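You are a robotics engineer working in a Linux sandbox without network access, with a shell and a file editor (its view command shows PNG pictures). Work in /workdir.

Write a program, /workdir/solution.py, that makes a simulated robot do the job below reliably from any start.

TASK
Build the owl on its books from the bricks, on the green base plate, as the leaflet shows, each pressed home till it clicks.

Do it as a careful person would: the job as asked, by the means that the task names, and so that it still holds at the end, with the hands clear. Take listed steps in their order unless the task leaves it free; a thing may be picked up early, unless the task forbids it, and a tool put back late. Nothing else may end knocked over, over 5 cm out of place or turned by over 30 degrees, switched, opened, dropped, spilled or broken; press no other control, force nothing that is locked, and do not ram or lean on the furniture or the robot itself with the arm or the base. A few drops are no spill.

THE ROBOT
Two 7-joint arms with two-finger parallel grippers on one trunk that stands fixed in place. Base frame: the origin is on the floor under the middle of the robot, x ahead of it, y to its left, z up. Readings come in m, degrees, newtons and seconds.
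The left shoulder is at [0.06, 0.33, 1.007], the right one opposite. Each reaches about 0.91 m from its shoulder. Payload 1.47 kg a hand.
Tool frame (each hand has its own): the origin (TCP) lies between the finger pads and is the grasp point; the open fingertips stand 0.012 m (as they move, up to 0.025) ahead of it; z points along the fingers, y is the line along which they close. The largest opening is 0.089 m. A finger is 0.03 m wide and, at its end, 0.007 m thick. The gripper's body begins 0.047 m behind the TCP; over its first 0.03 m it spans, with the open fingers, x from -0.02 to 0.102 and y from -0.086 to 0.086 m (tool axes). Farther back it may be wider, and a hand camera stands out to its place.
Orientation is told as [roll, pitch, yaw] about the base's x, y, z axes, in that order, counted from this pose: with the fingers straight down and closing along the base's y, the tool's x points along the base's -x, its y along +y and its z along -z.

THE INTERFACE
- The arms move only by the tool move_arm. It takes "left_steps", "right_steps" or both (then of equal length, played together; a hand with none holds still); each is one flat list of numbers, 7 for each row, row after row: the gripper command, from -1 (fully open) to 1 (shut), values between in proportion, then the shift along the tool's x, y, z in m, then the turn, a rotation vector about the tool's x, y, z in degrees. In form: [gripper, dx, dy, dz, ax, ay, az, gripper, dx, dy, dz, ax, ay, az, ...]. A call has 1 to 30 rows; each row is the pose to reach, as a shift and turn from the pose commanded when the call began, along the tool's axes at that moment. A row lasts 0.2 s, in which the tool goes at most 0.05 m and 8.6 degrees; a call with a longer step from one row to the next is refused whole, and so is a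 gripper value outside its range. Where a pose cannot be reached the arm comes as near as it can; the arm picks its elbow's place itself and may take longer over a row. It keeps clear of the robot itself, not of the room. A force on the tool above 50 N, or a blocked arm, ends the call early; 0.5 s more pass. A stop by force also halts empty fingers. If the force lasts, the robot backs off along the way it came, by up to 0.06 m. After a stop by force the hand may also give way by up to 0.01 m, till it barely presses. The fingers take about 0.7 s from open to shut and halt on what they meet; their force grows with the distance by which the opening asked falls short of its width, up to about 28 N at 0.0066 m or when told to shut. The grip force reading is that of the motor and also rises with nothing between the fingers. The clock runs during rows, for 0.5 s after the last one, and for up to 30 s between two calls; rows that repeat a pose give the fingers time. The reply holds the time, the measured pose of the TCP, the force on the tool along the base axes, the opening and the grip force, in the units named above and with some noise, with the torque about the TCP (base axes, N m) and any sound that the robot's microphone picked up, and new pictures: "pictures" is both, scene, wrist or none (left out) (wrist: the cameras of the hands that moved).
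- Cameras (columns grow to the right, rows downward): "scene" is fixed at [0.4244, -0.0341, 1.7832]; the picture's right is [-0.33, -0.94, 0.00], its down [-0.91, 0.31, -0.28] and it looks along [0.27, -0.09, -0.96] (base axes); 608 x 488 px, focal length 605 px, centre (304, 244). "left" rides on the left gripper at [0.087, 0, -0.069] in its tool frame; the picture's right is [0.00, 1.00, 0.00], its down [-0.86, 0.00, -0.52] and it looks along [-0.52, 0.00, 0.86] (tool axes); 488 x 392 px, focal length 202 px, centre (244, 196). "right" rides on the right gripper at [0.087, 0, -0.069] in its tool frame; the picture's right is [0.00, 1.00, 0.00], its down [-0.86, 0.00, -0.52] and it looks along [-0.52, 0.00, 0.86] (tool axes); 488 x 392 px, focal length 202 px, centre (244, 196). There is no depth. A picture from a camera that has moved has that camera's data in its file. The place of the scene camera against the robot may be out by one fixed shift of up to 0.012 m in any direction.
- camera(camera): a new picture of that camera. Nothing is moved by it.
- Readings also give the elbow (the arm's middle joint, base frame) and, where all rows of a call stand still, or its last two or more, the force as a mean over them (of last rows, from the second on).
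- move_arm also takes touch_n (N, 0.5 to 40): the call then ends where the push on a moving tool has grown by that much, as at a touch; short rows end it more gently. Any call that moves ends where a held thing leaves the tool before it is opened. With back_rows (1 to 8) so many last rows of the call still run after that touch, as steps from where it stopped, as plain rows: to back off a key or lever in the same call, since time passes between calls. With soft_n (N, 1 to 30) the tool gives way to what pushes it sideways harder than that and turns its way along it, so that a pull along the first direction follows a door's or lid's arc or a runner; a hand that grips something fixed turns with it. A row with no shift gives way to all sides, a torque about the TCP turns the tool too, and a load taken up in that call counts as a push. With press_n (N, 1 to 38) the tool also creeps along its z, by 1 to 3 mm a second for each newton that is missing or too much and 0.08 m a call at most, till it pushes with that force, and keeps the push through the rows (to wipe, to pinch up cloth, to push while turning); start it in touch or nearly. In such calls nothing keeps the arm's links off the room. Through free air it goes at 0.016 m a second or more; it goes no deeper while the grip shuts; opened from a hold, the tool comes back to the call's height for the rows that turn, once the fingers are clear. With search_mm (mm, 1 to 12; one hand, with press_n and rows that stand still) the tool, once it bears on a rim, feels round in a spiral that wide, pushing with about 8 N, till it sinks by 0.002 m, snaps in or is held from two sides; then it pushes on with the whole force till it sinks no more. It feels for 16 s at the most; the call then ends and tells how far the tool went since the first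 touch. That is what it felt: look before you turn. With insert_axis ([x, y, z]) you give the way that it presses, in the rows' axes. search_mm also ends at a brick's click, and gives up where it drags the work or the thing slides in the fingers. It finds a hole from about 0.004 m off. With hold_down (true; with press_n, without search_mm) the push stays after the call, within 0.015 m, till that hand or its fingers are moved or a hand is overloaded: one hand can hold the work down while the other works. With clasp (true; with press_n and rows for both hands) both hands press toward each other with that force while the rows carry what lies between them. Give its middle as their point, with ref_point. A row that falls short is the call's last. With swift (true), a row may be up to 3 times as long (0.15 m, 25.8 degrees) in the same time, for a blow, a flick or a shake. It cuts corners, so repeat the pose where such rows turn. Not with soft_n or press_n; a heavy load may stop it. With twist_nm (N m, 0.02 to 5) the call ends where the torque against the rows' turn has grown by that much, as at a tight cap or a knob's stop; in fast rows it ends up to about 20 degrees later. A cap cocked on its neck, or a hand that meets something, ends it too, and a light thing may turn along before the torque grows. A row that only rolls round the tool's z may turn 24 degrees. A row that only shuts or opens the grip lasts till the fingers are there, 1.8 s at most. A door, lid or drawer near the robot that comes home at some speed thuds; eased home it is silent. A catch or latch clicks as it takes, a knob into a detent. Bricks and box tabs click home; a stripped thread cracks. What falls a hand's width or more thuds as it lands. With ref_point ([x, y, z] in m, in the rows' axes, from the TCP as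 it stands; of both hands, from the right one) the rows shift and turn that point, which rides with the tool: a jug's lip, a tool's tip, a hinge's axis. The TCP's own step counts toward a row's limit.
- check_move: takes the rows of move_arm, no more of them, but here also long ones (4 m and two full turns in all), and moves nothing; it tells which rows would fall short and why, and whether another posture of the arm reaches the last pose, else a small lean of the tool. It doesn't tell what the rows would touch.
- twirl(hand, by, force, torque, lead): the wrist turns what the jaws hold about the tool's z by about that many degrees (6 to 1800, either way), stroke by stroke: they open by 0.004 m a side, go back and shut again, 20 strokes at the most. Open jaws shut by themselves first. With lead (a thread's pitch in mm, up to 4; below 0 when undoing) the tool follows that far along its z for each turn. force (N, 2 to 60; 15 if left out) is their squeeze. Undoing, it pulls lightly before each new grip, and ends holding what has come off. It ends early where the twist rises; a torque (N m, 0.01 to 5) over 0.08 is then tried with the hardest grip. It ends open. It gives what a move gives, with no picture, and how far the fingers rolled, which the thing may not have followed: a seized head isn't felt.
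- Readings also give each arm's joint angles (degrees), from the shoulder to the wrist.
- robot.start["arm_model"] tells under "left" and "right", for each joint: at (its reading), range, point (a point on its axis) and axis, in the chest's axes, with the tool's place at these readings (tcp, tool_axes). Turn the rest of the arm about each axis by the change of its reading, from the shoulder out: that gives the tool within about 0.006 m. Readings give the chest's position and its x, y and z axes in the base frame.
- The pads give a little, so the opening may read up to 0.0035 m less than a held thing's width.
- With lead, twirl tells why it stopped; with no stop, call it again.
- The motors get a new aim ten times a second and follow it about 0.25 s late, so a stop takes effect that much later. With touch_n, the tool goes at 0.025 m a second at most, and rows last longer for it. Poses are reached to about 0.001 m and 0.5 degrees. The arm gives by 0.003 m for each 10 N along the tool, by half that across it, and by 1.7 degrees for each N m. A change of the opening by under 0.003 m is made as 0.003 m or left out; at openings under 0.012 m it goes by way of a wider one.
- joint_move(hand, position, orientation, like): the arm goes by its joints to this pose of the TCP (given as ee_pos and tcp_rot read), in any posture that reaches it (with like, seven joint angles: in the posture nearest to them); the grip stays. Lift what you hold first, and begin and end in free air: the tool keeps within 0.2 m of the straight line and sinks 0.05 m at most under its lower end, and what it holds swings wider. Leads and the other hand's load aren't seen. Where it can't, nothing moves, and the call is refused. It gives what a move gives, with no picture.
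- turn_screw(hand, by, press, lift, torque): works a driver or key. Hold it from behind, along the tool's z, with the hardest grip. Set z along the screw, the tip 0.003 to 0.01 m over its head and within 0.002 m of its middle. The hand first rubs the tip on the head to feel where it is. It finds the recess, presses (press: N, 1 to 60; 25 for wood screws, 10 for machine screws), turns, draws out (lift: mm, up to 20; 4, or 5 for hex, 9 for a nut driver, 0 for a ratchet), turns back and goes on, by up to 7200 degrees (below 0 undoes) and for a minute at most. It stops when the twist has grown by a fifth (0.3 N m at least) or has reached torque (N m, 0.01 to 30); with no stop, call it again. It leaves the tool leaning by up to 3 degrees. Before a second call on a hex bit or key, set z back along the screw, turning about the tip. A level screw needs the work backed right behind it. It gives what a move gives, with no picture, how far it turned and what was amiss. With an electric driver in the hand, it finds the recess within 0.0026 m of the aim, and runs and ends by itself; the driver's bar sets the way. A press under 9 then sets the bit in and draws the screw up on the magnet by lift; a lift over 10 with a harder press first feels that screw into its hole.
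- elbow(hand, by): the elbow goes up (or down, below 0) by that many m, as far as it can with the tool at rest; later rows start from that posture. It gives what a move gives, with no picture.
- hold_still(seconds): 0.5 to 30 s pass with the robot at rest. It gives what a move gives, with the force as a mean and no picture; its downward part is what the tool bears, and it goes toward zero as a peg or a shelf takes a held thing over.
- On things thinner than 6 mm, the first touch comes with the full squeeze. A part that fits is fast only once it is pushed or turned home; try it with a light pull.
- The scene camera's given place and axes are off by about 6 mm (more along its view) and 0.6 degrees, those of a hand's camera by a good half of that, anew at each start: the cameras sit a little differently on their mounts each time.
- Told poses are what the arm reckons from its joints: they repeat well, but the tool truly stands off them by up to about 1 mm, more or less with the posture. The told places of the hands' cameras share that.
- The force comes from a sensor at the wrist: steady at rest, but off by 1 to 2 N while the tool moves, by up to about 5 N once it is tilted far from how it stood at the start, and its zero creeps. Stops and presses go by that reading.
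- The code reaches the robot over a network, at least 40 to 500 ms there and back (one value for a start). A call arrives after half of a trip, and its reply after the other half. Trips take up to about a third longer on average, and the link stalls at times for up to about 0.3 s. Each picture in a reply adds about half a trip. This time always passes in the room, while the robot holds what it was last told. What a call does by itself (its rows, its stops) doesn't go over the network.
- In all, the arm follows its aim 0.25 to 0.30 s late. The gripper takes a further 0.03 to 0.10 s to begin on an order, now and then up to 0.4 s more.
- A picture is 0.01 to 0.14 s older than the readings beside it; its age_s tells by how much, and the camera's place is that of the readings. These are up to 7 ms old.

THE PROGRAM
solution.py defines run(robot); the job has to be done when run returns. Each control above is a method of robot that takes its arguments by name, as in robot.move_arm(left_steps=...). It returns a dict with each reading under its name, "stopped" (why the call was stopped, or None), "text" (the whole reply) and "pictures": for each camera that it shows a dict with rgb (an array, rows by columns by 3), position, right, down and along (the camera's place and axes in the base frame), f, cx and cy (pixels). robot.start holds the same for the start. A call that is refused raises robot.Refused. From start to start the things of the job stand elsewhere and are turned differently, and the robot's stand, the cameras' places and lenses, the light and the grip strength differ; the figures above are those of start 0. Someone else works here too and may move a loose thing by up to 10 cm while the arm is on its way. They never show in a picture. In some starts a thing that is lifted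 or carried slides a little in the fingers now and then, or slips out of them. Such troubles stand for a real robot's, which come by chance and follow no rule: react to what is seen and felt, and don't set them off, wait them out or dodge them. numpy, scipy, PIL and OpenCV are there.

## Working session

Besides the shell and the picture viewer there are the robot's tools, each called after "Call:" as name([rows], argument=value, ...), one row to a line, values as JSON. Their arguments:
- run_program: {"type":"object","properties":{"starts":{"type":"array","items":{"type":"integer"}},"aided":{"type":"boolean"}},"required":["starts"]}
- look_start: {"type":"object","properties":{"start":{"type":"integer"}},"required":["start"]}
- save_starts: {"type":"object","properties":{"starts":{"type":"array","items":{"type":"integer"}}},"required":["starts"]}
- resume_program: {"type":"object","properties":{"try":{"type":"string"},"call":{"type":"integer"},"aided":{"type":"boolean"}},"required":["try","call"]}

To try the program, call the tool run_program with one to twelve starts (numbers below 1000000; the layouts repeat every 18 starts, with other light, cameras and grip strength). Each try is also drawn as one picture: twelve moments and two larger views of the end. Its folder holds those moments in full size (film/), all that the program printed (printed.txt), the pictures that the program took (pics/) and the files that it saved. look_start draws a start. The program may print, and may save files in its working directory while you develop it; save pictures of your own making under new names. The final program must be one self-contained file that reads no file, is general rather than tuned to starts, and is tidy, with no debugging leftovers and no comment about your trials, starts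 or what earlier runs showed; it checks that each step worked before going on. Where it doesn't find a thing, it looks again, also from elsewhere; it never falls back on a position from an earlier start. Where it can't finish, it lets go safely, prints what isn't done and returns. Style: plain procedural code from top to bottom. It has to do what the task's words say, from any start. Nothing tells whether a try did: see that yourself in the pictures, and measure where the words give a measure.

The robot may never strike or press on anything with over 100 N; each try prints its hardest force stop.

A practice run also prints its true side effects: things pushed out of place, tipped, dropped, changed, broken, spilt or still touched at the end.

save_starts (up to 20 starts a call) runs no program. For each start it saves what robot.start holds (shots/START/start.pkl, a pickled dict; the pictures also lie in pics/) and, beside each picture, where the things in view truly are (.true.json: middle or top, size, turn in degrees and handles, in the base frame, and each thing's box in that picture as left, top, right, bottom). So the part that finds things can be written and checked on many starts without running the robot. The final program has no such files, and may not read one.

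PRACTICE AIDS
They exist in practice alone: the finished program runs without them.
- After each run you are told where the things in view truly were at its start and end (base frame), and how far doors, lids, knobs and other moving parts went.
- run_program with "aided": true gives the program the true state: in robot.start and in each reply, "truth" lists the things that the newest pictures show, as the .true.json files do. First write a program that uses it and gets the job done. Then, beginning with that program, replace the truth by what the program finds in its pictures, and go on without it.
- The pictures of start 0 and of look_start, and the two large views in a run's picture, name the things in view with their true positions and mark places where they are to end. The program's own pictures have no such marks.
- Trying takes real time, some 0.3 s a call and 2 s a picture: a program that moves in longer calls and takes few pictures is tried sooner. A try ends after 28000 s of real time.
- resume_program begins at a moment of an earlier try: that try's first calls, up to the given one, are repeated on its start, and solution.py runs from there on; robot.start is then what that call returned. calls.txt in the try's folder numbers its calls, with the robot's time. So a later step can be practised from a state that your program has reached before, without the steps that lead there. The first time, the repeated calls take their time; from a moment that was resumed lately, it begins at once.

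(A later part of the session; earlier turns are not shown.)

```bash
cd /workdir && cat dev/p3_arm.py && cat dev/hook.py && sed -n 438,452p runs/021_start113/calls.txt | cut -c1-400
```

```text
# ---------------------------------------------------------------- moving the arms

def tool_axes(heading, lean=0.0):
    """heading points to the camera's side of the hand; lean tips the fingers toward that side."""
    return (turn(z=heading + 180) @ turn(y=lean))[:3, :3] @ POINTING_DOWN


def heading_of(tool):
    return direction([-tool[1, 1], tool[0, 1]])


def lean_of(tool):
    return np.degrees(np.arcsin(np.clip(tool[2, 0], -1, 1)))


def shoulder_to_wrist(hand, tool):
    return tool[:3, 3] - WRIST_TO_TCP * tool[:3, 2] - SHOULDER[hand]


def twist(hand, tool):
    """About how far the last joint stands from the middle of its range."""
    return wrap(heading_of(tool) - direction(shoulder_to_wrist(hand, tool)))


def stretch(hand, tool):
    """The distance that upper arm and forearm have to span."""
    span = shoulder_to_wrist(hand, tool) @ tool[:3, :3]
    return np.hypot(span[2], np.hypot(span[0], span[1]) - WRIST_OFFSET)


def reaches(hand, tool, spare=0.0):
    return 0.2 < stretch(hand, tool) < LONGEST_STRETCH - spare and abs(twist(hand, tool)) < 145 - 500 * spare


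def tool_pose(job, hand):
    axes = Rotation.from_euler("xyz", job.readings[hand + "_tcp_rot"], degrees=True).as_matrix()
    return frame(job.readings[hand + "_ee_pos"] + job.height_error[hand] * UP, axes @ POINTING_DOWN)


def listen(job, reply):
    """Keeps count of the parts on the owl that have yet to click; one that comes loose again pops."""
    heard = str(reply.get("heard"))
    job.unclicked = max(job.unclicked + heard.count("pop") - heard.count("click"), 0)
    return reply


def play(job, hand, poses, **options):
    """Leads the tool through these poses, a row for each; returns why it stopped early, or None."""
    steps = [inverse(tool_pose(job, hand)) @ pose for pose in poses]
    rows = [[1 - 2 * job.opening[hand] / FULL_OPENING, *step[:3, 3], *turn_of(step)] for step in steps]
    job.readings = listen(job, job.robot.move_arm(**{hand + "_steps": np.ravel(rows).tolist()}, **options))
    return job.readings["stopped"]


def line(start, end, step):
    """Poses on the straight way from start to end."""
    swing = turn_of(inverse(start) @ end)
    way = end[:3, 3] - start[:3, 3]
    count = int(max(np.linalg.norm(way) / step, np.linalg.norm(swing) / 7)) + 1
    return [shift(*way * share) @ start @ turn(*swing * share) for share in np.arange(1, count + 1) / count]


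def follow(job, hand, poses, **options):
    for first in range(0, len(poses), 26):
        rows = poses[first:first + 26]
        stopped = play(job, hand, (line(tool_pose(job, hand), rows[0], 0.04) + rows[1:] + rows[-1:] * 2)[:30], **options)
        if stopped:
            return stopped
    return None


def glide(job, hand, target, step=0.015, **options):
    return follow(job, hand, line(tool_pose(job, hand), target, step), **options)


def settle(job, hand, target, times=1):
    """Takes out the small error that is left after a move."""
    for _ in range(times):
        if 0.35 * MM < np.linalg.norm((tool_pose(job, hand) - target)[:3, 3]) < 0.008:
            play(job, hand, [target] * 2)


def set_opening(job, hand, opening):
    """Moves the fingers and returns the opening that they come to."""
    job.opening[hand] = min(opening, FULL_OPENING)
    play(job, hand, [tool_pose(job, hand)] * 3)
    return job.readings[hand + "_width"]


def feel_down(job, hand, depth, force=2.5):
    """Goes straight down by depth at most; tells whether the hand met something."""
    return bool(glide(job, hand, shift(z=-depth) @ tool_pose(job, hand), 0.0025, touch_n=force))


def rise(job, hand, height):
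    return glide(job, hand, shift(z=height) @ tool_pose(job, hand), 0.012)


def push(job, hand, force, poses, way=-UP, **options):
    """Pushes with this force, down unless told otherwise, while the tool goes through the poses."""
    return play(job, hand, poses, press_n=force, insert_axis=(way @ tool_pose(job, hand)[:3, :3]).tolist(), **options)


@lru_cache(maxsize=None)
def hand_blocks(width, gap=0.0):
    """The low and the high corners of boxes that hold the hand while each finger closes by gap to this width."""
    inner, outer, tip = width / 2, width / 2 + gap, tip_length(width)
    body = max(outer + 0.046, 0.068)
    blocks = [((-0.016, inner, tip - 0.037), (0.016, outer + 0.007, tip)),
              ((-0.016, -outer - 0.007, tip - 0.037), (0.016, -inner, tip)),
              ((-0.016, inner, tip - 0.037), (0.016, outer + 0.014, tip - 0.008)),
              ((-0.016, -outer - 0.014, tip - 0.037), (0.016, -inner, tip - 0.008)),
              ((-0.023, -outer - 0.035, -0.047), (0.023, outer + 0.035, tip - 0.032)),
              ((-0.027, -body, -0.11), (0.027, body, -0.043)),
              ((0.0, -0.06, -0.11), (0.107, 0.06, -0.043)),
              ((0.0, -0.06, -0.13), (0.12, 0.06, -0.06)),
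              ((-0.05, -0.065, -0.22), (0.065, 0.065, -0.075)),
              ((-0.07, -0.12, -0.36), (0.07, 0.12, -0.24))]
    return np.array(blocks).transpose(1, 0, 2)


@lru_cache(maxsize=None)
def hand_points(width):
    """Points all over the hand, in the tool's axes."""
    return np.array([point for corners in zip(*hand_blocks(width)) for point in product(*np.linspace(*corners, 4).T)])


def backdrop(job, points):
    """How high the leaflet and its neighbours behind the tray may reach at these points."""
    return job.tray[2, 3] + np.minimum(2 * (apply(inverse(job.tray), points)[:, 0] - TRAY_HALF[0] - 0.035), 0.3)


def lift_needed(job, points):
    """How far these points have to rise to pass over the loose parts, the owl and the leaflet."""
    floor = job.tray[2, 3]
    heights = np.maximum(backdrop(job, points), floor + 0.036)
    for kind, seat in job.built[-1:]:
        near = np.linalg.norm(points[:, :2] - job.base[:2, 3], axis=1) < 0.085
        heights[near] = np.maximum(heights[near], floor + seat[2, 3] + KINDS[kind][4] + 0.018)
    return np.max(heights - points[:, 2])


def travel(job, hand, target, load=()):
    """Goes up, across as low as is safe, and down to target. load holds points of a carried part, in tool axes."""
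    start = tool_pose(job, hand)
    bulk = np.vstack([hand_points(job.opening[hand] or job.readings[hand + "_width"]), np.reshape(load, (-1, 3))])
    last_joint = job.readings[hand + "_joint angles"][6] * SIDE[hand]
    ends = np.array([[*pose[:3, 3], direction(shoulder_to_wrist(hand, pose)) + turned, lean_of(pose)] for pose, turned in
                     ((start, last_joint + wrap(twist(hand, start) - last_joint)), (target, twist(hand, target)))])
    change = ends[1] - ends[0]
    count = int(max(np.linalg.norm(change[:3]) / 0.03, np.linalg.norm(change[3:]) / 6.5)) + 2
    way = [frame(row[:3], tool_axes(*row[3:])) for row in np.linspace(*ends, count)]
    safe = np.array([pose[2, 3] + lift_needed(job, apply(pose, bulk)) for pose in way])
    if not len(load):
        safe = np.maximum(safe, [pose[2, 3] for pose in way])
    safe = np.max([safe, np.r_[safe[1:], 0], np.r_[0, safe[:-1]]], axis=0)
    safe = np.minimum(np.maximum.accumulate(safe), np.maximum.accumulate(safe[::-1])[::-1])
    poses = [start]
    for pose in [shift(z=height - pose[2, 3]) @ pose for pose, height in zip(way, safe)] + [target]:
        leg = line(poses[-1], pose, 0.04)
        poses += leg + leg[-1:] * int(pose[2, 3] > poses[-1][2, 3] + 0.02)
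    return follow(job, hand, poses[1:])


def contortion(job, hand):
    """How far the elbow has swung aside; a wrist that has flipped over counts as half a turn."""
    joints = job.readings[hand + "_joint angles"]
    return abs(joints[2]) if joints[5] > 0 else 180


def park(job, hand, load=()):
    """Takes the arm out to its side, and back into its usual posture if it has left that."""
    rest = frame([0.3, 0.6 * SIDE[hand], 1.08], tool_axes(50 * SIDE[hand]))
    for _ in range(3):
        if np.linalg.norm((tool_pose(job, hand) - rest)[:3, 3]) > 0.02:
            travel(job, hand, rest, load)
    if contortion(job, hand) > 25:
        with suppress(job.robot.Refused):
            job.readings = listen(job, job.robot.joint_move(hand=hand, position=rest[:3, 3].tolist(),
                                                            orientation=[0, 0, -130 * SIDE[hand]], like=RESTING_JOINTS))


def other(hand):
    return HANDS[hand == "left"]


def go_to(job, hand, target, load=()):
    """Travels with the other arm out of the way; tells whether the tool got there."""
    park(job, other(hand))
    job.working = hand
    for afresh in (contortion(job, hand) > 65, True):
        if afresh:
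            park(job, hand, load)
        stopped = travel(job, hand, target, load)
        error = inverse(tool_pose(job, hand)) @ target
        if not stopped and np.linalg.norm(error[:3, 3]) < 0.01 and np.linalg.norm(turn_of(error)) < 5:
            return True
        if not reaches(hand, target) or stopped and len(load):
            break
    return False


# ======== dev hook
import pickle, time, traceback, functools
np.set_printoptions(suppress=True,precision=2,linewidth=200)
_F=[None]; _LOG=[]; _J=[None]; _T0=time.time(); _N=[0]
def _six(P): return np.r_[P[:3,3]*1e3,turn_of(P)].round(1)
def say(*a): print(*[round(float(x),3) if isinstance(x,(float,np.floating)) else ' '.join(str(x).split()) for x in a],file=_F[0],flush=True)
def _state(job): return {k:v for k,v in vars(job).items() if k not in('robot','readings')}
class _Robot:
    def __init__(s,r): s.r=r; s.start=r.start; s.Refused=r.Refused
    def __getattr__(s,n):
        def f(**k):
            r=getattr(s.r,n)(**k); _N[0]+=1
            if r.get('heard') : say('    heard',r['heard'],*(['in']+[f.name for f in traceback.extract_stack()[-7:-1] if f.name not in('w','play','follow','glide')][-2:] if r['heard']!='click' or n=='camera' else []))
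            if n=='camera':
                job=_J[0]; h=k['camera']; pic=dict(r['pictures'][h])
                _LOG.append(pickle.loads(pickle.dumps(dict(tag=f"{traceback.extract_stack()[-3].name} b{len(job.built)}",call=_N[0],hand=h,pic=pic,truth=r.get('truth'),job=_state(job),read={a:b for a,b in job.readings.items() if a not in('pictures','truth','text')})))); say('  pic',len(_LOG)-1,'call',_N[0])
            else:
                if n=='joint_move': say('  jm')
                if r.get('stopped') and not k.get('touch_n'): say('    STOP',r['stopped'][:150])
            return r
        return f
def _wrap(name,before=None,after=None):
    g=globals()
    if name not in g: return
    f=g[name]
    @functools.wraps(f)
    def w(job,*a,**k):
        _J[0]=job; m=before and before(job,*a); r=f(job,*a,**k)
        if after: after(m,r,job,*a)
        return r
    g[name]=w
def _pl(p):
    if not p: return None
    t=p['poses'][0]@inverse(p['hold'])
    return f"{p['hand']} lean {lean_of(t):.0f} tw {twist(p['hand'],t):.0f} w {p['width']*1e3:.0f} gap {p['gap']*1e3:.0f} cost {p['cost']:.1f}/{p['total']:.1f} seats {p.get('seats')} {'rel %.0f'%p['lean'] if 'lean' in p else ''} at {t[:2,3].round(3).tolist()}"
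_wrap('find_workplace')
_wrap('feel_tray',None,lambda m,r,job:say('floor',job.tray[2,3]*1e3,job.height_error['left']*1e3))
_wrap('land',None,lambda m,r,job,*a:r or say('  LAND FAIL'))
_wrap('survey',None,lambda m,r,job:say('survey base',_six(job.base),'tray',_six(job.tray),len(job.loose),'odd',{k:n for k in KINDS if (n:=sum(p['kind']==k for p in job.loose)-sum(q==k for q,_ in leaflet_seats()))}))
def _snap(job,kind,seat):
    say(f'#{len(job.built)}',kind,'UNCLICKED '*job.unclicked+'call',_N[0],'t',round(time.time()-_T0)); _S[_N[0]]=pickle.dumps(_state(job))
_S={}
_wrap('add_part',_snap)
_wrap('inspect',None,lambda m,r,job,part,pl:say('  inspect',part['kind'],r[0] and f"moved {distance(r[0],part)*1e3:.1f} up {r[0]['pose'][2,2]:.2f} z {(r[0]['pose']-job.tray)[2,3]*1e3:.0f} share {r[0]['share']:.2f} match {r[0]['match']:.2f}",_pl(r[1])) )
_wrap('take_hold',None,lambda m,r,job,kind,p:say('  take',r if r else 'FAIL',job.readings[p['hand']+'_width']*1e3,_six(p['hold']@inverse(p['poses'][0])@tool_pose(job,p['hand']))[:3],job.readings[p['hand']+'_ft_force'][2]))
_wrap('check_hold',lambda job,v,k,p:p['hold'],lambda m,r,job,v,k,p:say('  hold' if r else '  TIPPED',_G['m'],((p['hold']-m)[:3,3]*1e3).round(1),turn_of(p['hold']@inverse(m)).round(1)))
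_G={}
_wrap('green_overlap',None,lambda m,r,job,v:_G.update(ov=r))
_f=fit
def fit(*a,**k): r=_f(*a,**k); _G['m']=r[1]; return r
_wrap('sight_seat',lambda job,*a:job.base,lambda m,r,job,v,k,s,p,*a:say('  sight',r if r else 'FAIL',_G['m'],_G.get('ov'),_six(inverse(m@s)@job.base@s)))
_wrap('search_base',None,lambda m,r,job,v,*a:say('  search_base',r if r else 'FAIL',_G.get('m'),_G.get('ov'),_six(job.base)))
_wrap('press_in',lambda job,h,t,*a:_G.update(t=t))
_wrap('press_from_above',lambda job,k,s:(say('  TOP PRESS' if job.unclicked else 'top',k,job.unclicked),_G.update(t=shift(z=KINDS[k][4]+STUD_HEIGHT+tip_length(0))@job.base@s)))
def _rel(job,h): return ((tool_pose(job,h)-_G['t'])[:3,3]@tool_axes(heading_of(tool_pose(job,h)))*[1e3,1e3,-1e3]).round(1)
_wrap('push',lambda job,h,*a:_rel(job,h),lambda m,r,job,h,F,poses,*a:not _G.get('ease') and say('    push',F,m if F in(3,4) else '',_rel(job,h) if F<=4 else _rel(job,h)[2],round(job.readings[h+'_ft_force'][2])))
_wrap('ease_off',lambda *a:_G.update(ease=1),lambda *a:_G.update(ease=0))
_wrap('plan_wing_press',None,lambda m,r,job,p:(say('  WING',job.unclicked,_pl(r)),r and _G.update(t=p@inverse(r['hold']))))
_wrap('let_go',lambda job,p:abs(lean_of(tool_pose(job,p['hand'])))>41 and say('  RELEASE',_six(inverse(p['poses'][1]@inverse(p['hold']))@tool_pose(job,p['hand'])),job.readings[p['hand']+'_joint angles']))
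_wrap('go_to',None,lambda m,r,job,h,t,*a:r or say('  GOTO FAIL',h,_six(inverse(t)@tool_pose(job,h)),job.readings[h+'_joint angles'],round(twist(h,t)),stretch(h,t)))
for _n in('look_for','note_loss','draw_base','move_aside','carry_aside','put_aside','find_base_again'): _wrap(_n,lambda job,*a,_n=_n:say(' ',_n.upper(),len(a[0]) if _n=='move_aside' else ''))
DROPS=0
_D={'done':set()}
_travel,_follow=travel,follow
def travel(job,hand,target,load=()):
    global follow
    if 'rng' not in _D:
        _D['rng']=np.random.default_rng(int(abs(job.robot.start['left_ee_pos'][0])*1e4)+DROPS); _D['at']=set(_D['rng'].choice(20,DROPS,replace=False).tolist())
    n=len(job.built)
    if len(load) and n in _D['at']-_D['done'] and apart(target,job.base)<0.1:
        _D['done'].add(n)
        def follow(job,hand,poses,**k):
            m=max(3,int(len(poses)*_D['rng'].uniform(0.3,1.0))); _follow(job,hand,poses[:m-1])
            job.opening[hand]=job.readings[hand+'_width']+0.008; play(job,hand,(poses[m-1:m+3]+poses[-1:]*3)[:4] if m+3>=len(poses) else poses[m-1:m+3]); say('  DROP',_six(inverse(job.base)@tool_pose(job,hand))[:3]); set_opening(job,hand,0.0); return 'left'
        try: return _travel(job,hand,target,load)
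        finally: follow=_follow
    return _travel(job,hand,target,load)
_run=run
#RESUME
def run(robot):
    _F[0]=open('out.txt','w')
    try: _run(_Robot(robot))
    except Exception: say(traceback.format_exc()); print('CRASH',traceback.format_exc()[-400:])
    finally:
        say('END built',len(_J[0].built),'unclicked',_J[0].unclicked,'calls',_N[0],'t',round(time.time()-_T0)); pickle.dump(_LOG,open('log.pkl','wb')); pickle.dump(_S,open('states.pkl','wb'))
438 976.0 s move_arm
439 982.4 s move_arm
440 983.9 s joint_move
441 988.3 s move_arm
442 988.4 s camera
443 990.2 s move_arm
444 991.3 s move_arm
445 994.8 s move_arm
446 995.8 s move_arm
447 996.8 s move_arm
448 997.7 s move_arm
449 1003.1 s move_arm
450 1003.2 s camera
451 1005.2 s move_arm
452 1007.0 s move_arm
```

```bash
cd /workdir && ls runs/021_start113 runs/021_start113/film | head -40; cat runs/021_start113/printed.txt | tail -5; cat tmp/v.py; grep -h -A1 "inspect.*plate" runs/021_*/out.txt | grep -v '^--' | paste - - | awk '{print}' | cut -c1-220 | head -50
```

```text
runs/021_start113:
calls.txt
film
film.png
log.pkl
out.txt
pics
printed.txt
solution.py
states.pkl

runs/021_start113/film:
00_0s.png
01_40s.png
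02_98s.png
03_148s.png
04_217s.png
05_274s.png
06_382s.png
07_474s.png
08_652s.png
09_898s.png
10_997s.png
11_1149s.png
The owl is built.
import sys; sys.path.insert(0,'dev'); from util import *
from PIL import Image
ims=[]
for a in sys.argv[1:]:
    run,idx=a.split(':'); L=getlog(run)
    for i in idx.split(','):
        im=cv2.resize(L[int(i)]['pic']['rgb'].astype('u1'),(488,392)); cv2.putText(im,run[9:]+':'+i,(5,385),0,0.6,(255,0,255),2); ims.append(im)
while len(ims)%3: ims.append(ims[0]*0)
Image.fromarray(np.vstack([np.hstack(ims[i:i+3]) for i in range(0,len(ims),3)])).save('tmp/m.png')
inspect brown 2x2 plate moved 0.2 up 1.00 z 0 share 0.76 match 0.53 right lean 0 tw 0 w 31 gap 6 cost 0.6/1.9 seats True at [0.685, -0.322]	take True 31.7 [-0. -0.2 0. ] 0.3
inspect orange 1x3 plate moved 1.4 up 1.00 z 0 share 0.67 match 0.34 left lean 0 tw 24 w 47 gap 6 cost 2.1/3.5 seats True at [0.603, 0.123]	take True 47.6 [-0. -0.3 -0.2] -0.1
inspect orange 1x3 plate moved 1.4 up 1.00 z 0 share 0.70 match 0.40 left lean 0 tw 18 w 47 gap 6 cost 2.1/3.6 seats True at [0.553, 0.167]	take True 47.6 [ 0. -0.3 0. ] -0.1
inspect orange 2x3 plate moved 0.8 up 1.00 z 0 share 0.73 match 0.42 left lean 0 tw 20 w 47 gap 6 cost 2.1/4.3 seats True at [0.733, 0.092]	take True 47.6 [ 0. -0.4 -0.4] 0.5
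inspect brown 2x4 plate moved 0.3 up 1.00 z 0 share 0.69 match 0.37 left lean 0 tw -59 w 63 gap 6 cost 1.2/1.3 seats True at [0.622, 0.212]	take True 63.7 [ 0. -0.3 -0. ] 0.1
inspect brown 2x4 plate moved 0.7 up 1.00 z 0 share 0.70 match 0.38 left lean 0 tw -84 w 31 gap 6 cost 0.6/2.2 seats True at [0.706, 0.223]	take True 31.7 [-0. -0.6 -0.2] -0.3
inspect brown 2x2 plate moved 0.9 up 1.00 z 0 share 0.74 match 0.53 right lean 0 tw -10 w 31 gap 6 cost 0.6/2.0 seats True at [0.597, -0.208]	take True 31.7 [-0. 0.7 0.1] -0.1
inspect orange 1x3 plate moved 1.3 up 1.00 z 0 share 0.73 match 0.48 left lean 0 tw -19 w 47 gap 6 cost 2.1/4.2 seats True at [0.533, 0.224]	take True 47.5 [-0. 0.2 0.2] 0.1
inspect orange 1x3 plate moved 0.3 up 1.00 z 0 share 0.75 match 0.52 left lean 0 tw 7 w 47 gap 6 cost 2.1/3.4 seats True at [0.463, 0.275]	take True 47.5 [-0. -0.1 0.1] 0.2
inspect orange 2x3 plate moved 1.7 up 1.00 z 0 share 0.72 match 0.44 right lean 0 tw 62 w 47 gap 6 cost 1.2/2.7 seats True at [0.481, 0.162]	take True 47.5 [ 0. -0.1 0.4] 0.3
inspect brown 2x4 plate moved 0.2 up 1.00 z 0 share 0.73 match 0.53 left lean 0 tw 5 w 63 gap 6 cost 1.2/1.2 seats True at [0.538, 0.299]	take True 63.7 [-0. -0.8 0.2] 0.5
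inspect brown 2x4 plate moved 0.6 up 1.00 z 0 share 0.70 match 0.53 left lean 0 tw -53 w 31 gap 6 cost 0.6/2.0 seats True at [0.606, 0.305]	take True 31.7 [ 0. -0.1 -0. ] 0.2
inspect brown 2x4 plate moved 3.4 up 1.00 z 0 share 0.75 match 0.49 left lean 0 tw -57 w 31 gap 6 cost 0.6/0.7 seats False rel 0 at [0.687, 0.029]	take True 31.5 [ 0. 0.2 -0. ] -0.3
inspect brown 2x2 plate moved 0.5 up 1.00 z 0 share 0.72 match 0.52 right lean 0 tw -83 w 31 gap 6 cost 0.6/2.2 seats True at [0.734, -0.403]	take True 31.5 [-0. 0.2 -0. ] -0.5
inspect orange 1x3 plate moved 2.8 up 1.00 z 0 share 0.76 match 0.49 left lean 8 tw -0 w 47 gap 6 cost 4.8/7.2 seats True at [0.745, 0.055]	take True 47.6 [-0.1 -0. 0.4] 0.6
inspect orange 1x3 plate moved 0.9 up 1.00 z 0 share 0.78 match 0.55 left lean 8 tw 59 w 47 gap 6 cost 4.8/7.0 seats True at [0.766, 0.167]	take True 47.6 [ 0. -0.1 -0.2] 0.8
inspect orange 2x3 plate None None	 LOOK_FOR 
inspect orange 2x3 plate moved 1.7 up 1.00 z 0 share 0.75 match 0.48 left lean 24 tw 21 w 47 gap 6 cost 11.2/12.1 seats False rel 24 at [0.786, -0.009]	take True 47.6 [-0.2 0.2 0.4] 0.7
inspect orange 2x3 plate moved 0.8 up 1.00 z 0 share 0.76 match 0.48 left lean 0 tw 50 w 47 gap 6 cost 0.9/2.3 seats True at [0.722, 0.218]	take True 47.6 [ 0. -0.4 0.1] 0.9
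inspect brown 2x4 plate moved 1.3 up 1.00 z 0 share 0.74 match 0.47 left lean 0 tw -40 w 63 gap 6 cost 1.2/1.3 seats True at [0.7, 0.129]	take True 63.7 [0. 0. 0.3] 2.8
inspect brown 2x4 plate moved 0.8 up 1.00 z 0 share 0.70 match 0.42 left lean 0 tw 15 w 63 gap 6 cost 1.2/2.5 seats True at [0.622, 0.158]	take True 63.7 [-0. -0.2 -0. ] 0.2
inspect brown 2x2 plate moved 2.3 up 1.00 z 0 share 0.70 match 0.42 right lean 0 tw 8 w 31 gap 6 cost 0.6/1.9 seats True at [0.669, -0.235]	take True 31.6 [-0. 0.2 0.1] -0.5
inspect orange 1x3 plate moved 3.7 up 1.00 z 0 share 0.62 match 0.38 right lean 0 tw -18 w 15 gap 6 cost 0.3/0.3 seats False rel 0 at [0.425, 0.178]	take True 15.7 [ 0. -0.9 0.3] -0.2
inspect orange 1x3 plate moved 0.6 up 1.00 z 0 share 0.70 match 0.41 right lean 0 tw 41 w 47 gap 3 cost 2.8/4.8 seats True at [0.423, 0.221]	take True 47.6 [0. 0.3 0.1] -0.3
inspect orange 1x3 plate moved 2.0 up 1.00 z 0 share 0.76 match 0.48 left lean 0 tw 6 w 9 gap 2 cost 8.0/9.4 seats False rel 0 at [0.374, 0.375]	take True 9.6 [-0. -0. 0.8] -0.2
inspect orange 1x3 plate moved 0.8 up 1.00 z 0 share 0.69 match 0.49 left lean 0 tw -39 w 47 gap 6 cost 2.1/3.4 seats True at [0.531, 0.342]	take True 47.6 [-0. 0.5 -0.2] -0.6
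inspect orange 2x3 plate moved 3.0 up 1.00 z 0 share 0.77 match 0.48 left lean 0 tw 82 w 47 gap 6 cost 0.9/2.4 seats True at [0.609, 0.167]	take True 47.6 [-0. 0.4 -0.2] 0.0
inspect brown 2x4 plate moved 0.5 up 1.00 z 0 share 0.68 match 0.37 right lean 0 tw -49 w 63 gap 6 cost 1.2/1.3 seats True at [0.499, 0.157]	take True 63.5 [-0. 0.5 0.6] -1.0
inspect brown 2x4 plate moved 1.7 up 1.00 z 0 share 0.69 match 0.46 left lean 0 tw 10 w 31 gap 6 cost 0.6/1.9 seats True at [0.407, 0.311]	take True 31.6 [-0. -0. -0.2] -0.4
inspect brown 2x2 plate moved 2.3 up 1.00 z 0 share 0.69 match 0.54 right lean 24 tw -49 w 31 gap 6 cost 10.2/11.4 seats False rel 24 at [0.821, -0.155]	take True 31.6 [ 0.1 0.3 -0.1] -0.9
inspect brown 2x2 plate moved 0.7 up 1.00 z 0 share 0.68 match 0.50 right lean 0 tw -40 w 31 gap 6 cost 0.6/2.0 seats True at [0.724, -0.204]	take True 31.6 [-0. 0.6 0.1] 0.2
inspect orange 1x3 plate moved 1.8 up 1.00 z 0 share 0.75 match 0.42 right lean 0 tw -16 w 15 gap 6 cost 0.6/0.6 seats False rel 0 at [0.539, 0.123]	take True 15.7 [0. 0.3 0.1] 0.1
inspect orange 1x3 plate moved 0.6 up 1.00 z 0 share 0.68 match 0.49 right lean 0 tw -40 w 47 gap 6 cost 2.1/3.4 seats True at [0.715, -0.214]	take True 47.6 [ 0. -0.1 0.1] -0.3
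inspect orange 1x3 plate moved 0.3 up 1.00 z 0 share 0.70 match 0.43 left lean 0 tw 27 w 47 gap 6 cost 2.1/3.7 seats True at [0.508, 0.329]	take True 47.6 [-0. 0.2 0.1] 0.3
inspect orange 2x3 plate moved 0.7 up 1.00 z 0 share 0.68 match 0.42 left lean 0 tw 2 w 47 gap 6 cost 0.9/2.3 seats True at [0.683, 0.249]	take True 47.6 [0. 0. 0.1] 0.8
inspect brown 2x4 plate moved 3.1 up 1.00 z 0 share 0.68 match 0.41 left lean 0 tw 22 w 63 gap 6 cost 1.2/1.2 seats True at [0.578, 0.275]	take True 63.5 [-0. 0.3 0.2] 0.9
inspect brown 2x4 plate moved 1.6 up 1.00 z 0 share 0.60 match 0.33 left lean 0 tw 71 w 31 gap 6 cost 0.6/2.1 seats True at [0.633, 0.42]	take True 31.6 [-0. 0.6 0.3] 1.0
inspect brown 2x2 plate moved 2.0 up 1.00 z 0 share 0.75 match 0.44 right lean 0 tw -5 w 31 gap 6 cost 0.6/1.9 seats True at [0.584, -0.198]	take True 31.5 [ 0. 0.3 -0. ] -0.2
inspect orange 1x3 plate moved 2.9 up 1.00 z 0 share 0.74 match 0.51 left lean 0 tw 40 w 47 gap 6 cost 2.1/3.5 seats True at [0.715, 0.315]	take True 47.5 [ 0. -0.3 0. ] -0.3
inspect orange 1x3 plate moved 1.2 up 1.00 z 0 share 0.73 match 0.44 left lean 0 tw -25 w 47 gap 6 cost 2.1/3.5 seats True at [0.512, 0.406]	take True 47.5 [ 0. 0.7 -0.5] -0.2
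inspect orange 2x3 plate moved 0.7 up 1.00 z 0 share 0.76 match 0.47 left lean 0 tw 73 w 47 gap 6 cost 0.9/2.4 seats True at [0.648, 0.175]	take True 47.5 [ 0. 0.2 -0.2] 0.2
inspect brown 2x4 plate moved 1.2 up 1.00 z 0 share 0.71 match 0.49 left lean 0 tw -24 w 63 gap 6 cost 2.4/2.4 seats False rel 0 at [0.499, 0.315]	take True 63.5 [-0. -0.3 0.1] 0.1
inspect brown 2x4 plate moved 0.6 up 1.00 z 0 share 0.74 match 0.51 left lean 0 tw 70 w 63 gap 6 cost 1.2/1.4 seats True at [0.622, 0.341]	take True 63.5 [0. 0. 0.1] 0.0
inspect brown 2x4 plate moved 0.7 up 1.00 z 0 share 0.74 match 0.48 left lean 0 tw 40 w 31 gap 6 cost 0.6/2.7 seats True at [0.519, 0.364]	STOP stopped in row 1 (left hand): the force on the tool passed its limit at 50 N
inspect brown 2x2 plate moved 0.3 up 1.00 z 0 share 0.70 match 0.51 right lean 8 tw -26 w 31 gap 3 cost 4.5/5.0 seats False rel 8 at [0.771, -0.141]	take True 31.5 [-0. 0.2 0.3] 0.0
inspect brown 2x2 plate moved 0.9 up 1.00 z 0 share 0.71 match 0.48 right lean 0 tw -40 w 31 gap 6 cost 0.6/2.1 seats True at [0.7, -0.156]	take True 31.5 [-0. -0.4 0. ] 0.0
inspect orange 1x3 plate moved 2.8 up 1.00 z 0 share 0.72 match 0.49 left lean 0 tw 52 w 47 gap 6 cost 2.1/4.1 seats True at [0.534, 0.313]	take True 47.6 [ 0. -0. -0.1] -0.7
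inspect orange 1x3 plate moved 0.7 up 1.00 z 0 share 0.71 match 0.47 left lean 0 tw -81 w 47 gap 6 cost 2.1/3.9 seats True at [0.558, 0.366]	take True 47.6 [-0. 0.1 -0.3] -0.8
inspect orange 2x3 plate moved 0.2 up 1.00 z 0 share 0.73 match 0.48 left lean 0 tw 7 w 47 gap 6 cost 0.9/2.2 seats True at [0.664, 0.282]	take True 47.6 [-0. -0.6 -0.4] -0.4
inspect brown 2x4 plate moved 0.9 up 1.00 z 0 share 0.69 match 0.47 left lean 0 tw -78 w 63 gap 6 cost 1.2/1.4 seats True at [0.631, 0.385]	take True 63.7 [-0. 0.2 -0.2] -0.6
```

```bash
cd /workdir && sed -n 1,110p dev/p1_model.py
```

```text
"""Builds the leaflet's brick owl on the green base plate.

Things are found by drawing their models into the hand cameras' pictures and fitting the drawings.
Poses are 4x4 matrices in the base frame; lengths are in metres and angles in degrees.
"""
from contextlib import suppress
from functools import lru_cache
from itertools import product
from types import SimpleNamespace

import cv2
import numpy as np
from scipy import sparse
from scipy.spatial import ConvexHull
from scipy.spatial.transform import Rotation

# ---------------------------------------------------------------- the bricks and the leaflet

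MM = 0.001
PITCH, BRICK, PLATE = 0.016, 0.0192, 0.0064
STUD_HEIGHT, STUD_RADIUS, BORE_RADIUS = 0.00425, 0.0046, 0.0029
SIDE_PLAY, SLOPE_LIP, WALL = 0.0003, 0.0034, 0.0025
TRAY_HALF = np.array([0.153, 0.440])
TRAY_FLOOR, RIM_HEIGHT, RIM_WIDTH = 0.005, 0.007, 0.004

# Hue, half its range, and the weakest and strongest chroma, with the tray as white.
COLOURS = {"red": (2, 19, 0.25, 2), "orange": (25, 11, 0.4, 2), "yellow": (45, 13, 0.25, 2),
           "brown": (30, 15, 0.0, 0.53), "green": (120, 60, 0.1, 2), "blue": (230, 35, 0.13, 2)}

# The share of a picture's edges that the drawing of a part explains when it is sure.
GOOD_MATCH = 0.27

# A table's usual height, for the first look, and the points on each half of the tray that a hand looks at.
TABLE_HEIGHT = 0.75
VIEWPOINTS = ((0.05, 0.2), (0.05, 0.36), (-0.06, 0.41))

# Colour, shape, studs along the part's x and y, height. A slope falls toward its +x.
KINDS = {
    "base plate": ("green", "box", 8, 6, PLATE),
    "blue 2x3 brick": ("blue", "box", 3, 2, BRICK),
    "red 2x4 brick": ("red", "box", 4, 2, BRICK),
    "orange 1x3 plate": ("orange", "box", 1, 3, PLATE),
    "orange 2x3 plate": ("orange", "box", 2, 3, PLATE),
    "brown 2x2 plate": ("brown", "box", 2, 2, PLATE),
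    "brown 2x4 plate": ("brown", "box", 4, 2, PLATE),
    "brown 2x2 brick": ("brown", "box", 2, 2, BRICK),
    "brown 2x4 brick": ("brown", "box", 4, 2, BRICK),
    "brown slope": ("brown", "slope", 2, 2, BRICK),
    "brown round brick": ("brown", "round", 1, 1, BRICK),
    "white 2x2 brick": ("white", "box", 2, 2, BRICK),
    "yellow round brick": ("yellow", "round", 2, 2, BRICK),
}

# Leaflet steps 2 to 12, one layer each: kind, middle (in studs from the base plate's middle), turn.
# The owl faces the base plate's -y.
LAYERS = [
    [("blue 2x3 brick", -1.5, 0, 0), ("blue 2x3 brick", 1.5, 0, 0)],
    [("red 2x4 brick", 0, 0, 0)],
    [("brown 2x2 plate", 0, 0, 0), ("orange 1x3 plate", -1.5, -0.5, 0), ("orange 1x3 plate", 1.5, -0.5, 0)],
    [("brown 2x4 brick", 0, 0, 0)],
    [("white 2x2 brick", 0, 0, 0), ("brown 2x2 brick", -2, 0, 0), ("brown 2x2 brick", 2, 0, 0)],
    [("white 2x2 brick", 0, 0, 0), ("brown slope", -2, 0, 180), ("brown slope", 2, 0, 0)],
    [("orange 2x3 plate", 0, -0.5, 0)],
    [("brown 2x4 plate", 0, 0, 0)],
    [("yellow round brick", -1, 0, 0), ("yellow round brick", 1, 0, 0)],
    [("brown 2x4 plate", 0, 0, 0)],
    [("brown round brick", -1.5, -0.5, 0), ("brown round brick", 1.5, -0.5, 0)],
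]

# ---------------------------------------------------------------- the robot

HANDS = ("left", "right")
SIDE = {"left": 1, "right": -1}
SHOULDER = {hand: np.array([0.06, 0.33 * SIDE[hand], 1.007]) for hand in HANDS}
POINTING_DOWN = np.diag([-1.0, 1.0, -1.0])
CAMERA_ON_TOOL = np.array([0.087, 0.0, -0.069])
FULL_OPENING = 0.0888
TIP_ROOM = 0.0009
CLEAR_SLIDE = 0.0013
NEARLY_HOME = 0.0016
WRIST_TO_TCP, WRIST_OFFSET, LONGEST_STRETCH = 0.247, 0.076, 0.64
RESTING_JOINTS = [-48.0, -23.0, 0.0, 121.0, 0.0, 82.0, 2.0]
UP = np.array([0.0, 0.0, 1.0])


# ---------------------------------------------------------------- geometry

def wrap(angle, period=360.0):
    return (angle + period / 2) % period - period / 2


def frame(position=(0, 0, 0), axes=np.eye(3)):
    pose = np.eye(4)
    pose[:3, :3], pose[:3, 3] = axes, position
    return pose


def shift(x=0.0, y=0.0, z=0.0):
    return frame((x, y, z))


def turn(x=0.0, y=0.0, z=0.0):
    """The pose that turns by this rotation vector."""
    return frame(axes=cv2.Rodrigues(np.radians([float(x), float(y), float(z)]))[0])


def inverse(pose):
    return frame(-pose[:3, :3].T @ pose[:3, 3], pose[:3, :3].T)
```

```bash
cd /workdir && python tmp/v.py 021_start113:49,50 && grep -n "def tip_length" -A6 dev/p1_model.py; grep -l STOP runs/01[0-9]_*/out.txt runs/02*/out.txt | while read f; do echo $f; grep -B2 -A1 STOP $f | cut -c1-170 | head -8; done | head -120
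```

```text
128:def tip_length(opening):
129-    """How far the fingertips stand ahead of the TCP: the fingers swing on 55 mm links."""
130-    return np.sqrt(0.055 ** 2 - (0.0355 - (FULL_OPENING - opening) / 2) ** 2) - 0.030
131-
132-
133-def ring(radius, corners, z=0.0):
134-    angles = np.arange(corners) * 2 * np.pi / corners
runs/010_start11/out.txt
 CARRY_ASIDE 
heard pop, click, pop, pop in park travel
STOP stopped in row 10 (left hand): the force on the tool passed its limit at 68 N (the readings are from after the stop); the commanded pose is now the me
heard pop, click in park travel
STOP stopped in row 2 (left hand): the force on the tool passed its limit at 62 N (the readings are from after the stop); the commanded pose is now the mea
STOP stopped in row 3 (left hand): the force on the tool passed its limit at 64 N (the readings are from after the stop); the commanded pose is now the mea
heard pop, click, click, pop in go_to park
jm
runs/011_start14/out.txt
pic 29 call 151
inspect brown 2x2 plate moved 2.6 up 0.92 z 7 share 0.68 match 0.38 left lean 8 tw 6 w 25 gap 2 cost 12.4/15.6 seats False at [0.521, -0.057]
STOP stopped in row 3 (left hand): the held thing left the tool; the commanded pose is now the measured one
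take FAIL 28.8 [ 6.9 0.1 -44.3] -0.3
runs/011_start21/out.txt
take True 9.3 [0. 0.1 0.8] 0.9
 CARRY_ASIDE 
STOP stopped in row 2 (left hand): the force on the tool passed its limit at 52 N (the readings are from after the stop); the commanded pose is now the mea
GOTO FAIL left [ -69.2 -134.3 29.5 0.1 -0.1 37.6] [-25.1, -6.7, 17.7, 159.5, 4.2, 27.1, 3.5] 50 0.392
--
take True 9.0 [-0. 0.6 0.7] 3.2
 CARRY_ASIDE 
STOP stopped in row 2 (left hand): the held thing left the tool; the commanded pose is now the measured one
runs/012_start38/out.txt
inspect blue 2x3 brick moved 3.2 up 1.00 z 0 share 0.74 match 0.47 right lean 0 tw 1 w 47 gap 6 cost 1.7/1.8 seats True at [0.668, -0.379]
take True 48.0 [0. 0.1 0. ] 0.8
STOP stopped in row 7 (right hand): the held thing left the tool; the commanded pose is now the measured one
GOTO FAIL right [-67.9 111.9 -4.7 -0.5 0.4 15.5] [-10.2, 41.6, 22.5, 85.4, -18.2, 56.1, 6.8] 8 0.595
runs/012_start64/out.txt
push 20.9  2.4 19
heard click
STOP stopped in row 3 (left hand): the force on the tool passed its limit at 50 N (the readings are from after the stop); the commanded pose is now the mea
push 30.4  -0.0 4
runs/014_start75/out.txt
take True 8.4 [-0. 0.6 -0.5] 5.1
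 CARRY_ASIDE 
STOP stopped in row 2 (left hand): the held thing left the tool; the commanded pose is now the measured one
GOTO FAIL left [ -62.8 -144.4 -4.1 0.3 0.1 35.4] [-60.3, -19.8, 56.6, 157.9, 27.7, 36.7, -13.6] 50 0.392
--
take True 8.4 [-0. 0.8 -0.2] 6.8
 CARRY_ASIDE 
STOP stopped in row 3 (left hand): the held thing left the tool; the commanded pose is now the measured one
runs/014_start76/out.txt
take True 31.6 [-0. -0.3 0. ] -1.6
 CARRY_ASIDE 
STOP stopped in row 3 (left hand): the arm was blocked (forearm on something outside); the commanded pose is now the measured one
RELEASE [21.5 -1.1 -4.1 0.1 -0.2 -0.4] [-29.8, 94.1, 52.1, 44.7, -144.5, -52.8, 61.8]
runs/021_start113/out.txt
pic 49 call 442
inspect brown 2x4 plate moved 0.7 up 1.00 z 0 share 0.74 match 0.48 left lean 0 tw 40 w 31 gap 6 cost 0.6/2.7 seats True at [0.519, 0.364]
STOP stopped in row 1 (left hand): the force on the tool passed its limit at 50 N (the readings are from after the stop); the commanded pose is now the mea
take True 31.5 [ 0. -0.9 -0.2] 0.4
```

View /workdir/tmp/m.png

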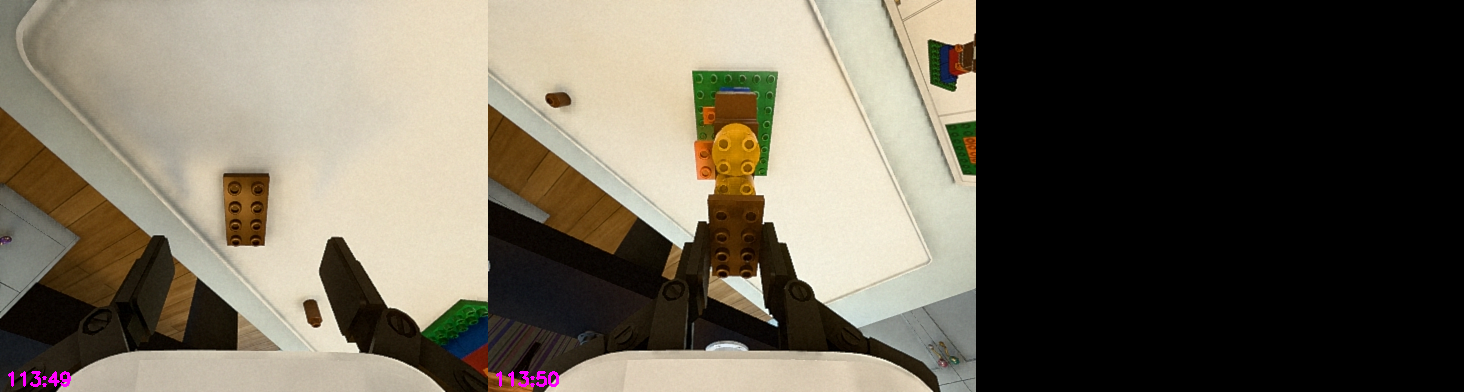

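View /workdir/runs/021_start113/film/10_997s.png

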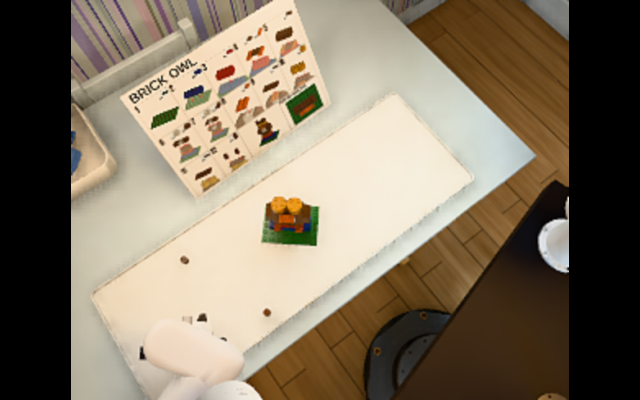

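```bash
cd /workdir; cat tmp/pops.py; python tmp/pops.py '021*' | cut -c1-900
```

```text
import glob,re,sys
import numpy as np
ends={}
for f in sorted(glob.glob(f'runs/{sys.argv[1]}/out.txt')):
    L=[l.strip() for l in open(f)]; n=-1; ev={}
    for i,l in enumerate(L):
        if l.startswith('#'): n=int(l[1:].split()[0]); first=True; ph='carry'
        if l.startswith('heard'):
            nx=next((x for x in L[i+1:] if not x.startswith('heard')),'')
            ev.setdefault(n,[]).append(''.join(w[0] for w in re.findall('pop|click|thud',l))+'@'+(nx.split()[1] if nx.startswith('push') and ('push' in l or ' in ' not in l) and 'ease' not in l else l.split(' in ')[-1].split()[-2] if ' in ' in l else '?'))
        if l.startswith('TOP') or l.startswith('top'): ev.setdefault(n,[]).append(l[0])
        m=re.match(r'push [34](?:\.0)? \[(.*)\] \[(.*)\]',l)
        if m and first: first=False; ends.setdefault(n,[]).append(list(map(float,m[2].split())))
    print(f[5:-8], ' '.join(f"#{n}:{','.join(e[:9])}" for n,e in ev.items() if sum(x.split('@')[0].count('c') for x in e if '@' in x)!=1 or any(x[0]=='p' for x in e))[:330])
for n,e in ends.items(): e=np.array(e); print(n,len(e),e.mean(0).round(1),e.std(0).round(1),'z>3.3:',(e[:,2]>3.3).sum(),end=' | ')
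021_start108 #19:cp@2.833,c@4.675,t,t,t
021_start109 #3:c@17.5,p@let_go,T,c@8.7 #10:p@land,c@4,c@17.5
021_start110 #1:c@18.8,p@let_go,T,c@11.4 #4:c@9.2,p@ease_off,c@?
021_start111 #7:c@14.0,p@ease_off,T,c@8.7 #12:p@9.625,cc@17.5,t,t,t,pc@8.7
021_start112 #3:c@14.0,p@ease_off,T,c@8.7
021_start113 
021_start119 
021_start120 
021_start121 #2:p@ease_off,T,c@11.4,T,T,T,T,T,T #18:c@2.833,T,T,p@6.5,T,c@11.4,T,T,T #19:c@2.833,T,T,T,T,T,T,T,T
021_start122 
021_start123 #12:p@4,cc@17.5,t,t,t
021_start124 
0 12 [ 0.2 -0.7  2.8] [0.6 0.4 0.3] z>3.3: 1 | 1 12 [-0.2 -0.6  2.8] [0.9 0.7 0.2] z>3.3: 0 | 2 12 [-0.3 -0.7  3.2] [0.6 0.4 0.3] z>3.3: 3 | 3 12 [-0.2 -0.3  2.8] [0.7 0.6 0.4] z>3.3: 1 | 6 12 [-0.1 -0.5  3.1] [0.4 0.6 0.3] z>3.3: 2 | 7 12 [-0.2 -0.3  2.9] [0.4 0.4 0.3] z>3.3: 0 | 10 12 [-0.1 -0.6  2.8] [0.5 0.4 0.3] z>3.3: 0 | 11 12 [0.  0.  2.7] [0.6 0.4 0.2] z>3.3: 0 | 12 12 [-0.4 -0.3  3.1] [0.6 0.4 0.5] z>3.3: 2 | 13 12 [-0.  -0.2  2.9] [0.4 0.3 0.3] z>3.3: 2 | 14 12 [ 0.  -0.2  2.7] [0.4 0.3 0.4] z>3.3: 1 | 15 12 [ 0.4 -0.   2.9] [0.3 0.3 0.6] z>3.3: 1 | 16 12 [-0.2  0.2  2.7] [0.4 0.4 0.3] z>3.3: 0 | 17 12 [-0.  -0.2  3.3] [0.5 0.2 0.3] z>3.3: 4 | 19 12 [ 0.2 -0.1 -0.2] [0.3 0.3 0.2] z>3.3: 0 | 18 1 [ 0.5 -0.2 -0.4] [0. 0. 0.] z>3.3: 0 | 
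```

```bash
cd /workdir && grep -E "^#|heard" runs/021_start121/out.txt | cut -c1-70 | tr '\n' '|' | sed 's/|#/\n#/g'; for f in runs/021_*/out.txt runs/015_*/out.txt; do awk '/^#2 /{p=1} /^#3 /{p=0} p&&/heard|push/' $f | sed 's/\[.*\]//' | tr '\n' '|' | cut -c1-200; echo; done
```

```text
#0 blue 2x3 brick call 29 t 253|heard click
#1 blue 2x3 brick call 52 t 447|heard click
#2 red 2x4 brick call 73 t 628|heard pop in ease_off push|heard click
#3 brown 2x2 plate UNCLICKED call 150 t 1453|heard click
#4 orange 1x3 plate UNCLICKED call 207 t 1971|heard click
#5 orange 1x3 plate UNCLICKED call 281 t 2749|heard click
#6 brown 2x4 brick UNCLICKED call 380 t 3714|heard click
#7 white 2x2 brick UNCLICKED call 453 t 4218|heard click
#8 brown 2x2 brick UNCLICKED call 506 t 4543|heard click
#9 brown 2x2 brick UNCLICKED call 578 t 5004|heard click
#10 white 2x2 brick UNCLICKED call 674 t 5618|heard click
#11 brown slope UNCLICKED call 727 t 5921|heard click
#12 brown slope UNCLICKED call 799 t 6369|heard click
#13 orange 2x3 plate UNCLICKED call 994 t 7550|heard click
#14 brown 2x4 plate UNCLICKED call 1091 t 8120|heard click
#15 yellow round brick UNCLICKED call 1185 t 8581|heard click
#16 yellow round brick UNCLICKED call 1280 t 9057|heard click
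#17 brown 2x4 plate UNCLICKED call 1397 t 9586|heard click
#18 brown round brick UNCLICKED call 1512 t 10083|heard click|heard pop in press_from_above push|heard click
#19 brown round brick UNCLICKED call 1638 t 10633|heard click|heard pop in press_from_above push|heard click|push 4  4|push 13.2  3.5 12|push 19.2  3.3 19|heard click|push 24.0  0.4 22|

push 4  4|push 13.2  3.2 12|push 19.2  2.8 18|heard click|push 24.0  0.1 23|

push 4  4|push 13.2  3.1 11|push 19.2  2.8 18|heard click|push 24.0  -0.1 21|

push 4  4|push 13.2  3.3 12|push 19.2  3.0 18|heard click|push 24.0  -0.1 25|

push 4  4|push 13.2  2.9 11|push 19.2  2.7 17|push 24.0  -0.0 23|push 24.0  -0.0 23|heard click|

push 4  3|push 13.2  2.9 11|push 19.2  2.7 18|heard click|push 24.0  -0.4 25|

push 4  4|push 13.2  2.6 13|push 19.2  2.3 18|push 24.0  0.0 22|push 24.0  -0.4 24|push 11.4  0.1 11|heard click|push 19.0  0.1 19|

push 4  4|push 13.2  2.8 12|push 19.2  2.5 19|heard click|push 24.0  -0.4 24|

push 4  5|push 13.2  3.2 12|push 19.2  2.8 18|push 24.0  0.3 23|push 24.0  -0.1 22|heard pop in ease_off push|heard click|push 11.4  -0.2 12|push 19.0  -0.3 18|push 24.7  -0.4 24|push 30.4  -0.4 31|pu

push 4  5|push 13.2  2.6 11|push 19.2  2.4 18|heard click|push 24.0  -0.6 22|

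push 4  3|push 13.2  2.7 11|push 19.2  2.4 17|push 24.0  -0.1 24|push 24.0  -0.1 24|push 11.4  0.1 12|push 19.0  -0.0 19|heard click|push 24.7  -0.2 24|

push 4  4|push 13.2  3.2 12|push 19.2  2.9 17|heard click|push 24.0  -0.3 24|

push 4  5|push 13.2  2.6 11|push 19.2  2.3 18|heard click|push 24.0  -0.7 22|

push 4  4|push 13.2  3.0 12|push 19.2  2.7 18|push 24.0  0.3 24|push 24.0  0.3 25|heard click|

push 4  5|push 13.2  3.0 12|push 19.2  2.8 18|heard click|push 24.0  0.2 25|

push 4  3|push 13.2  3.1 12|push 19.2  3.0 18|push 24.0  0.1 23|push 24.0  -0.0 24|heard click|

push 4  5|push 13.2  3.0 11|push 19.2  2.7 17|heard click|push 24.0  -0.2 25|

push 4  4|push 13.2  3.0 12|push 19.2  2.7 16|heard click|push 24.0  -0.2 24|

push 4  5|push 13.2  2.7 11|push 19.2  2.4 19|heard click|push 24.0  -0.2 22|

push 4  4|push 13.2  3.1 14|push 19.2  2.9 20|push 24.0  0.5 25|push 24.0  0.5 24|push 11.4  -0.2 11|push 19.0  -0.3 19|heard click|push 24.7  -0.6 25|

push 4  3|push 13.2  2.6 12|push 19.2  2.4 18|heard click|push 24.0  -0.4 23|

push 4  4|push 13.2  2.6 10|push 19.2  2.3 17|push 24.0  2.1 24|push 24.0  2.0 24|push 4  4|push 13.2  1.8 13|push 19.2  1.7 19|push 24.0  -0.2 22|push 24.0  -0.2 23|push 11.4  -0.0 11|push 19.0  -0.1

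push 4  4|push 13.2  2.5 12|push 19.2  2.3 18|push 24.0  -0.3 23|push 24.0  -0.3 24|heard click|

push 4  5|push 13.2  3.1 12|push 19.2  2.9 17|heard click|push 24.0  0.6 23|
```

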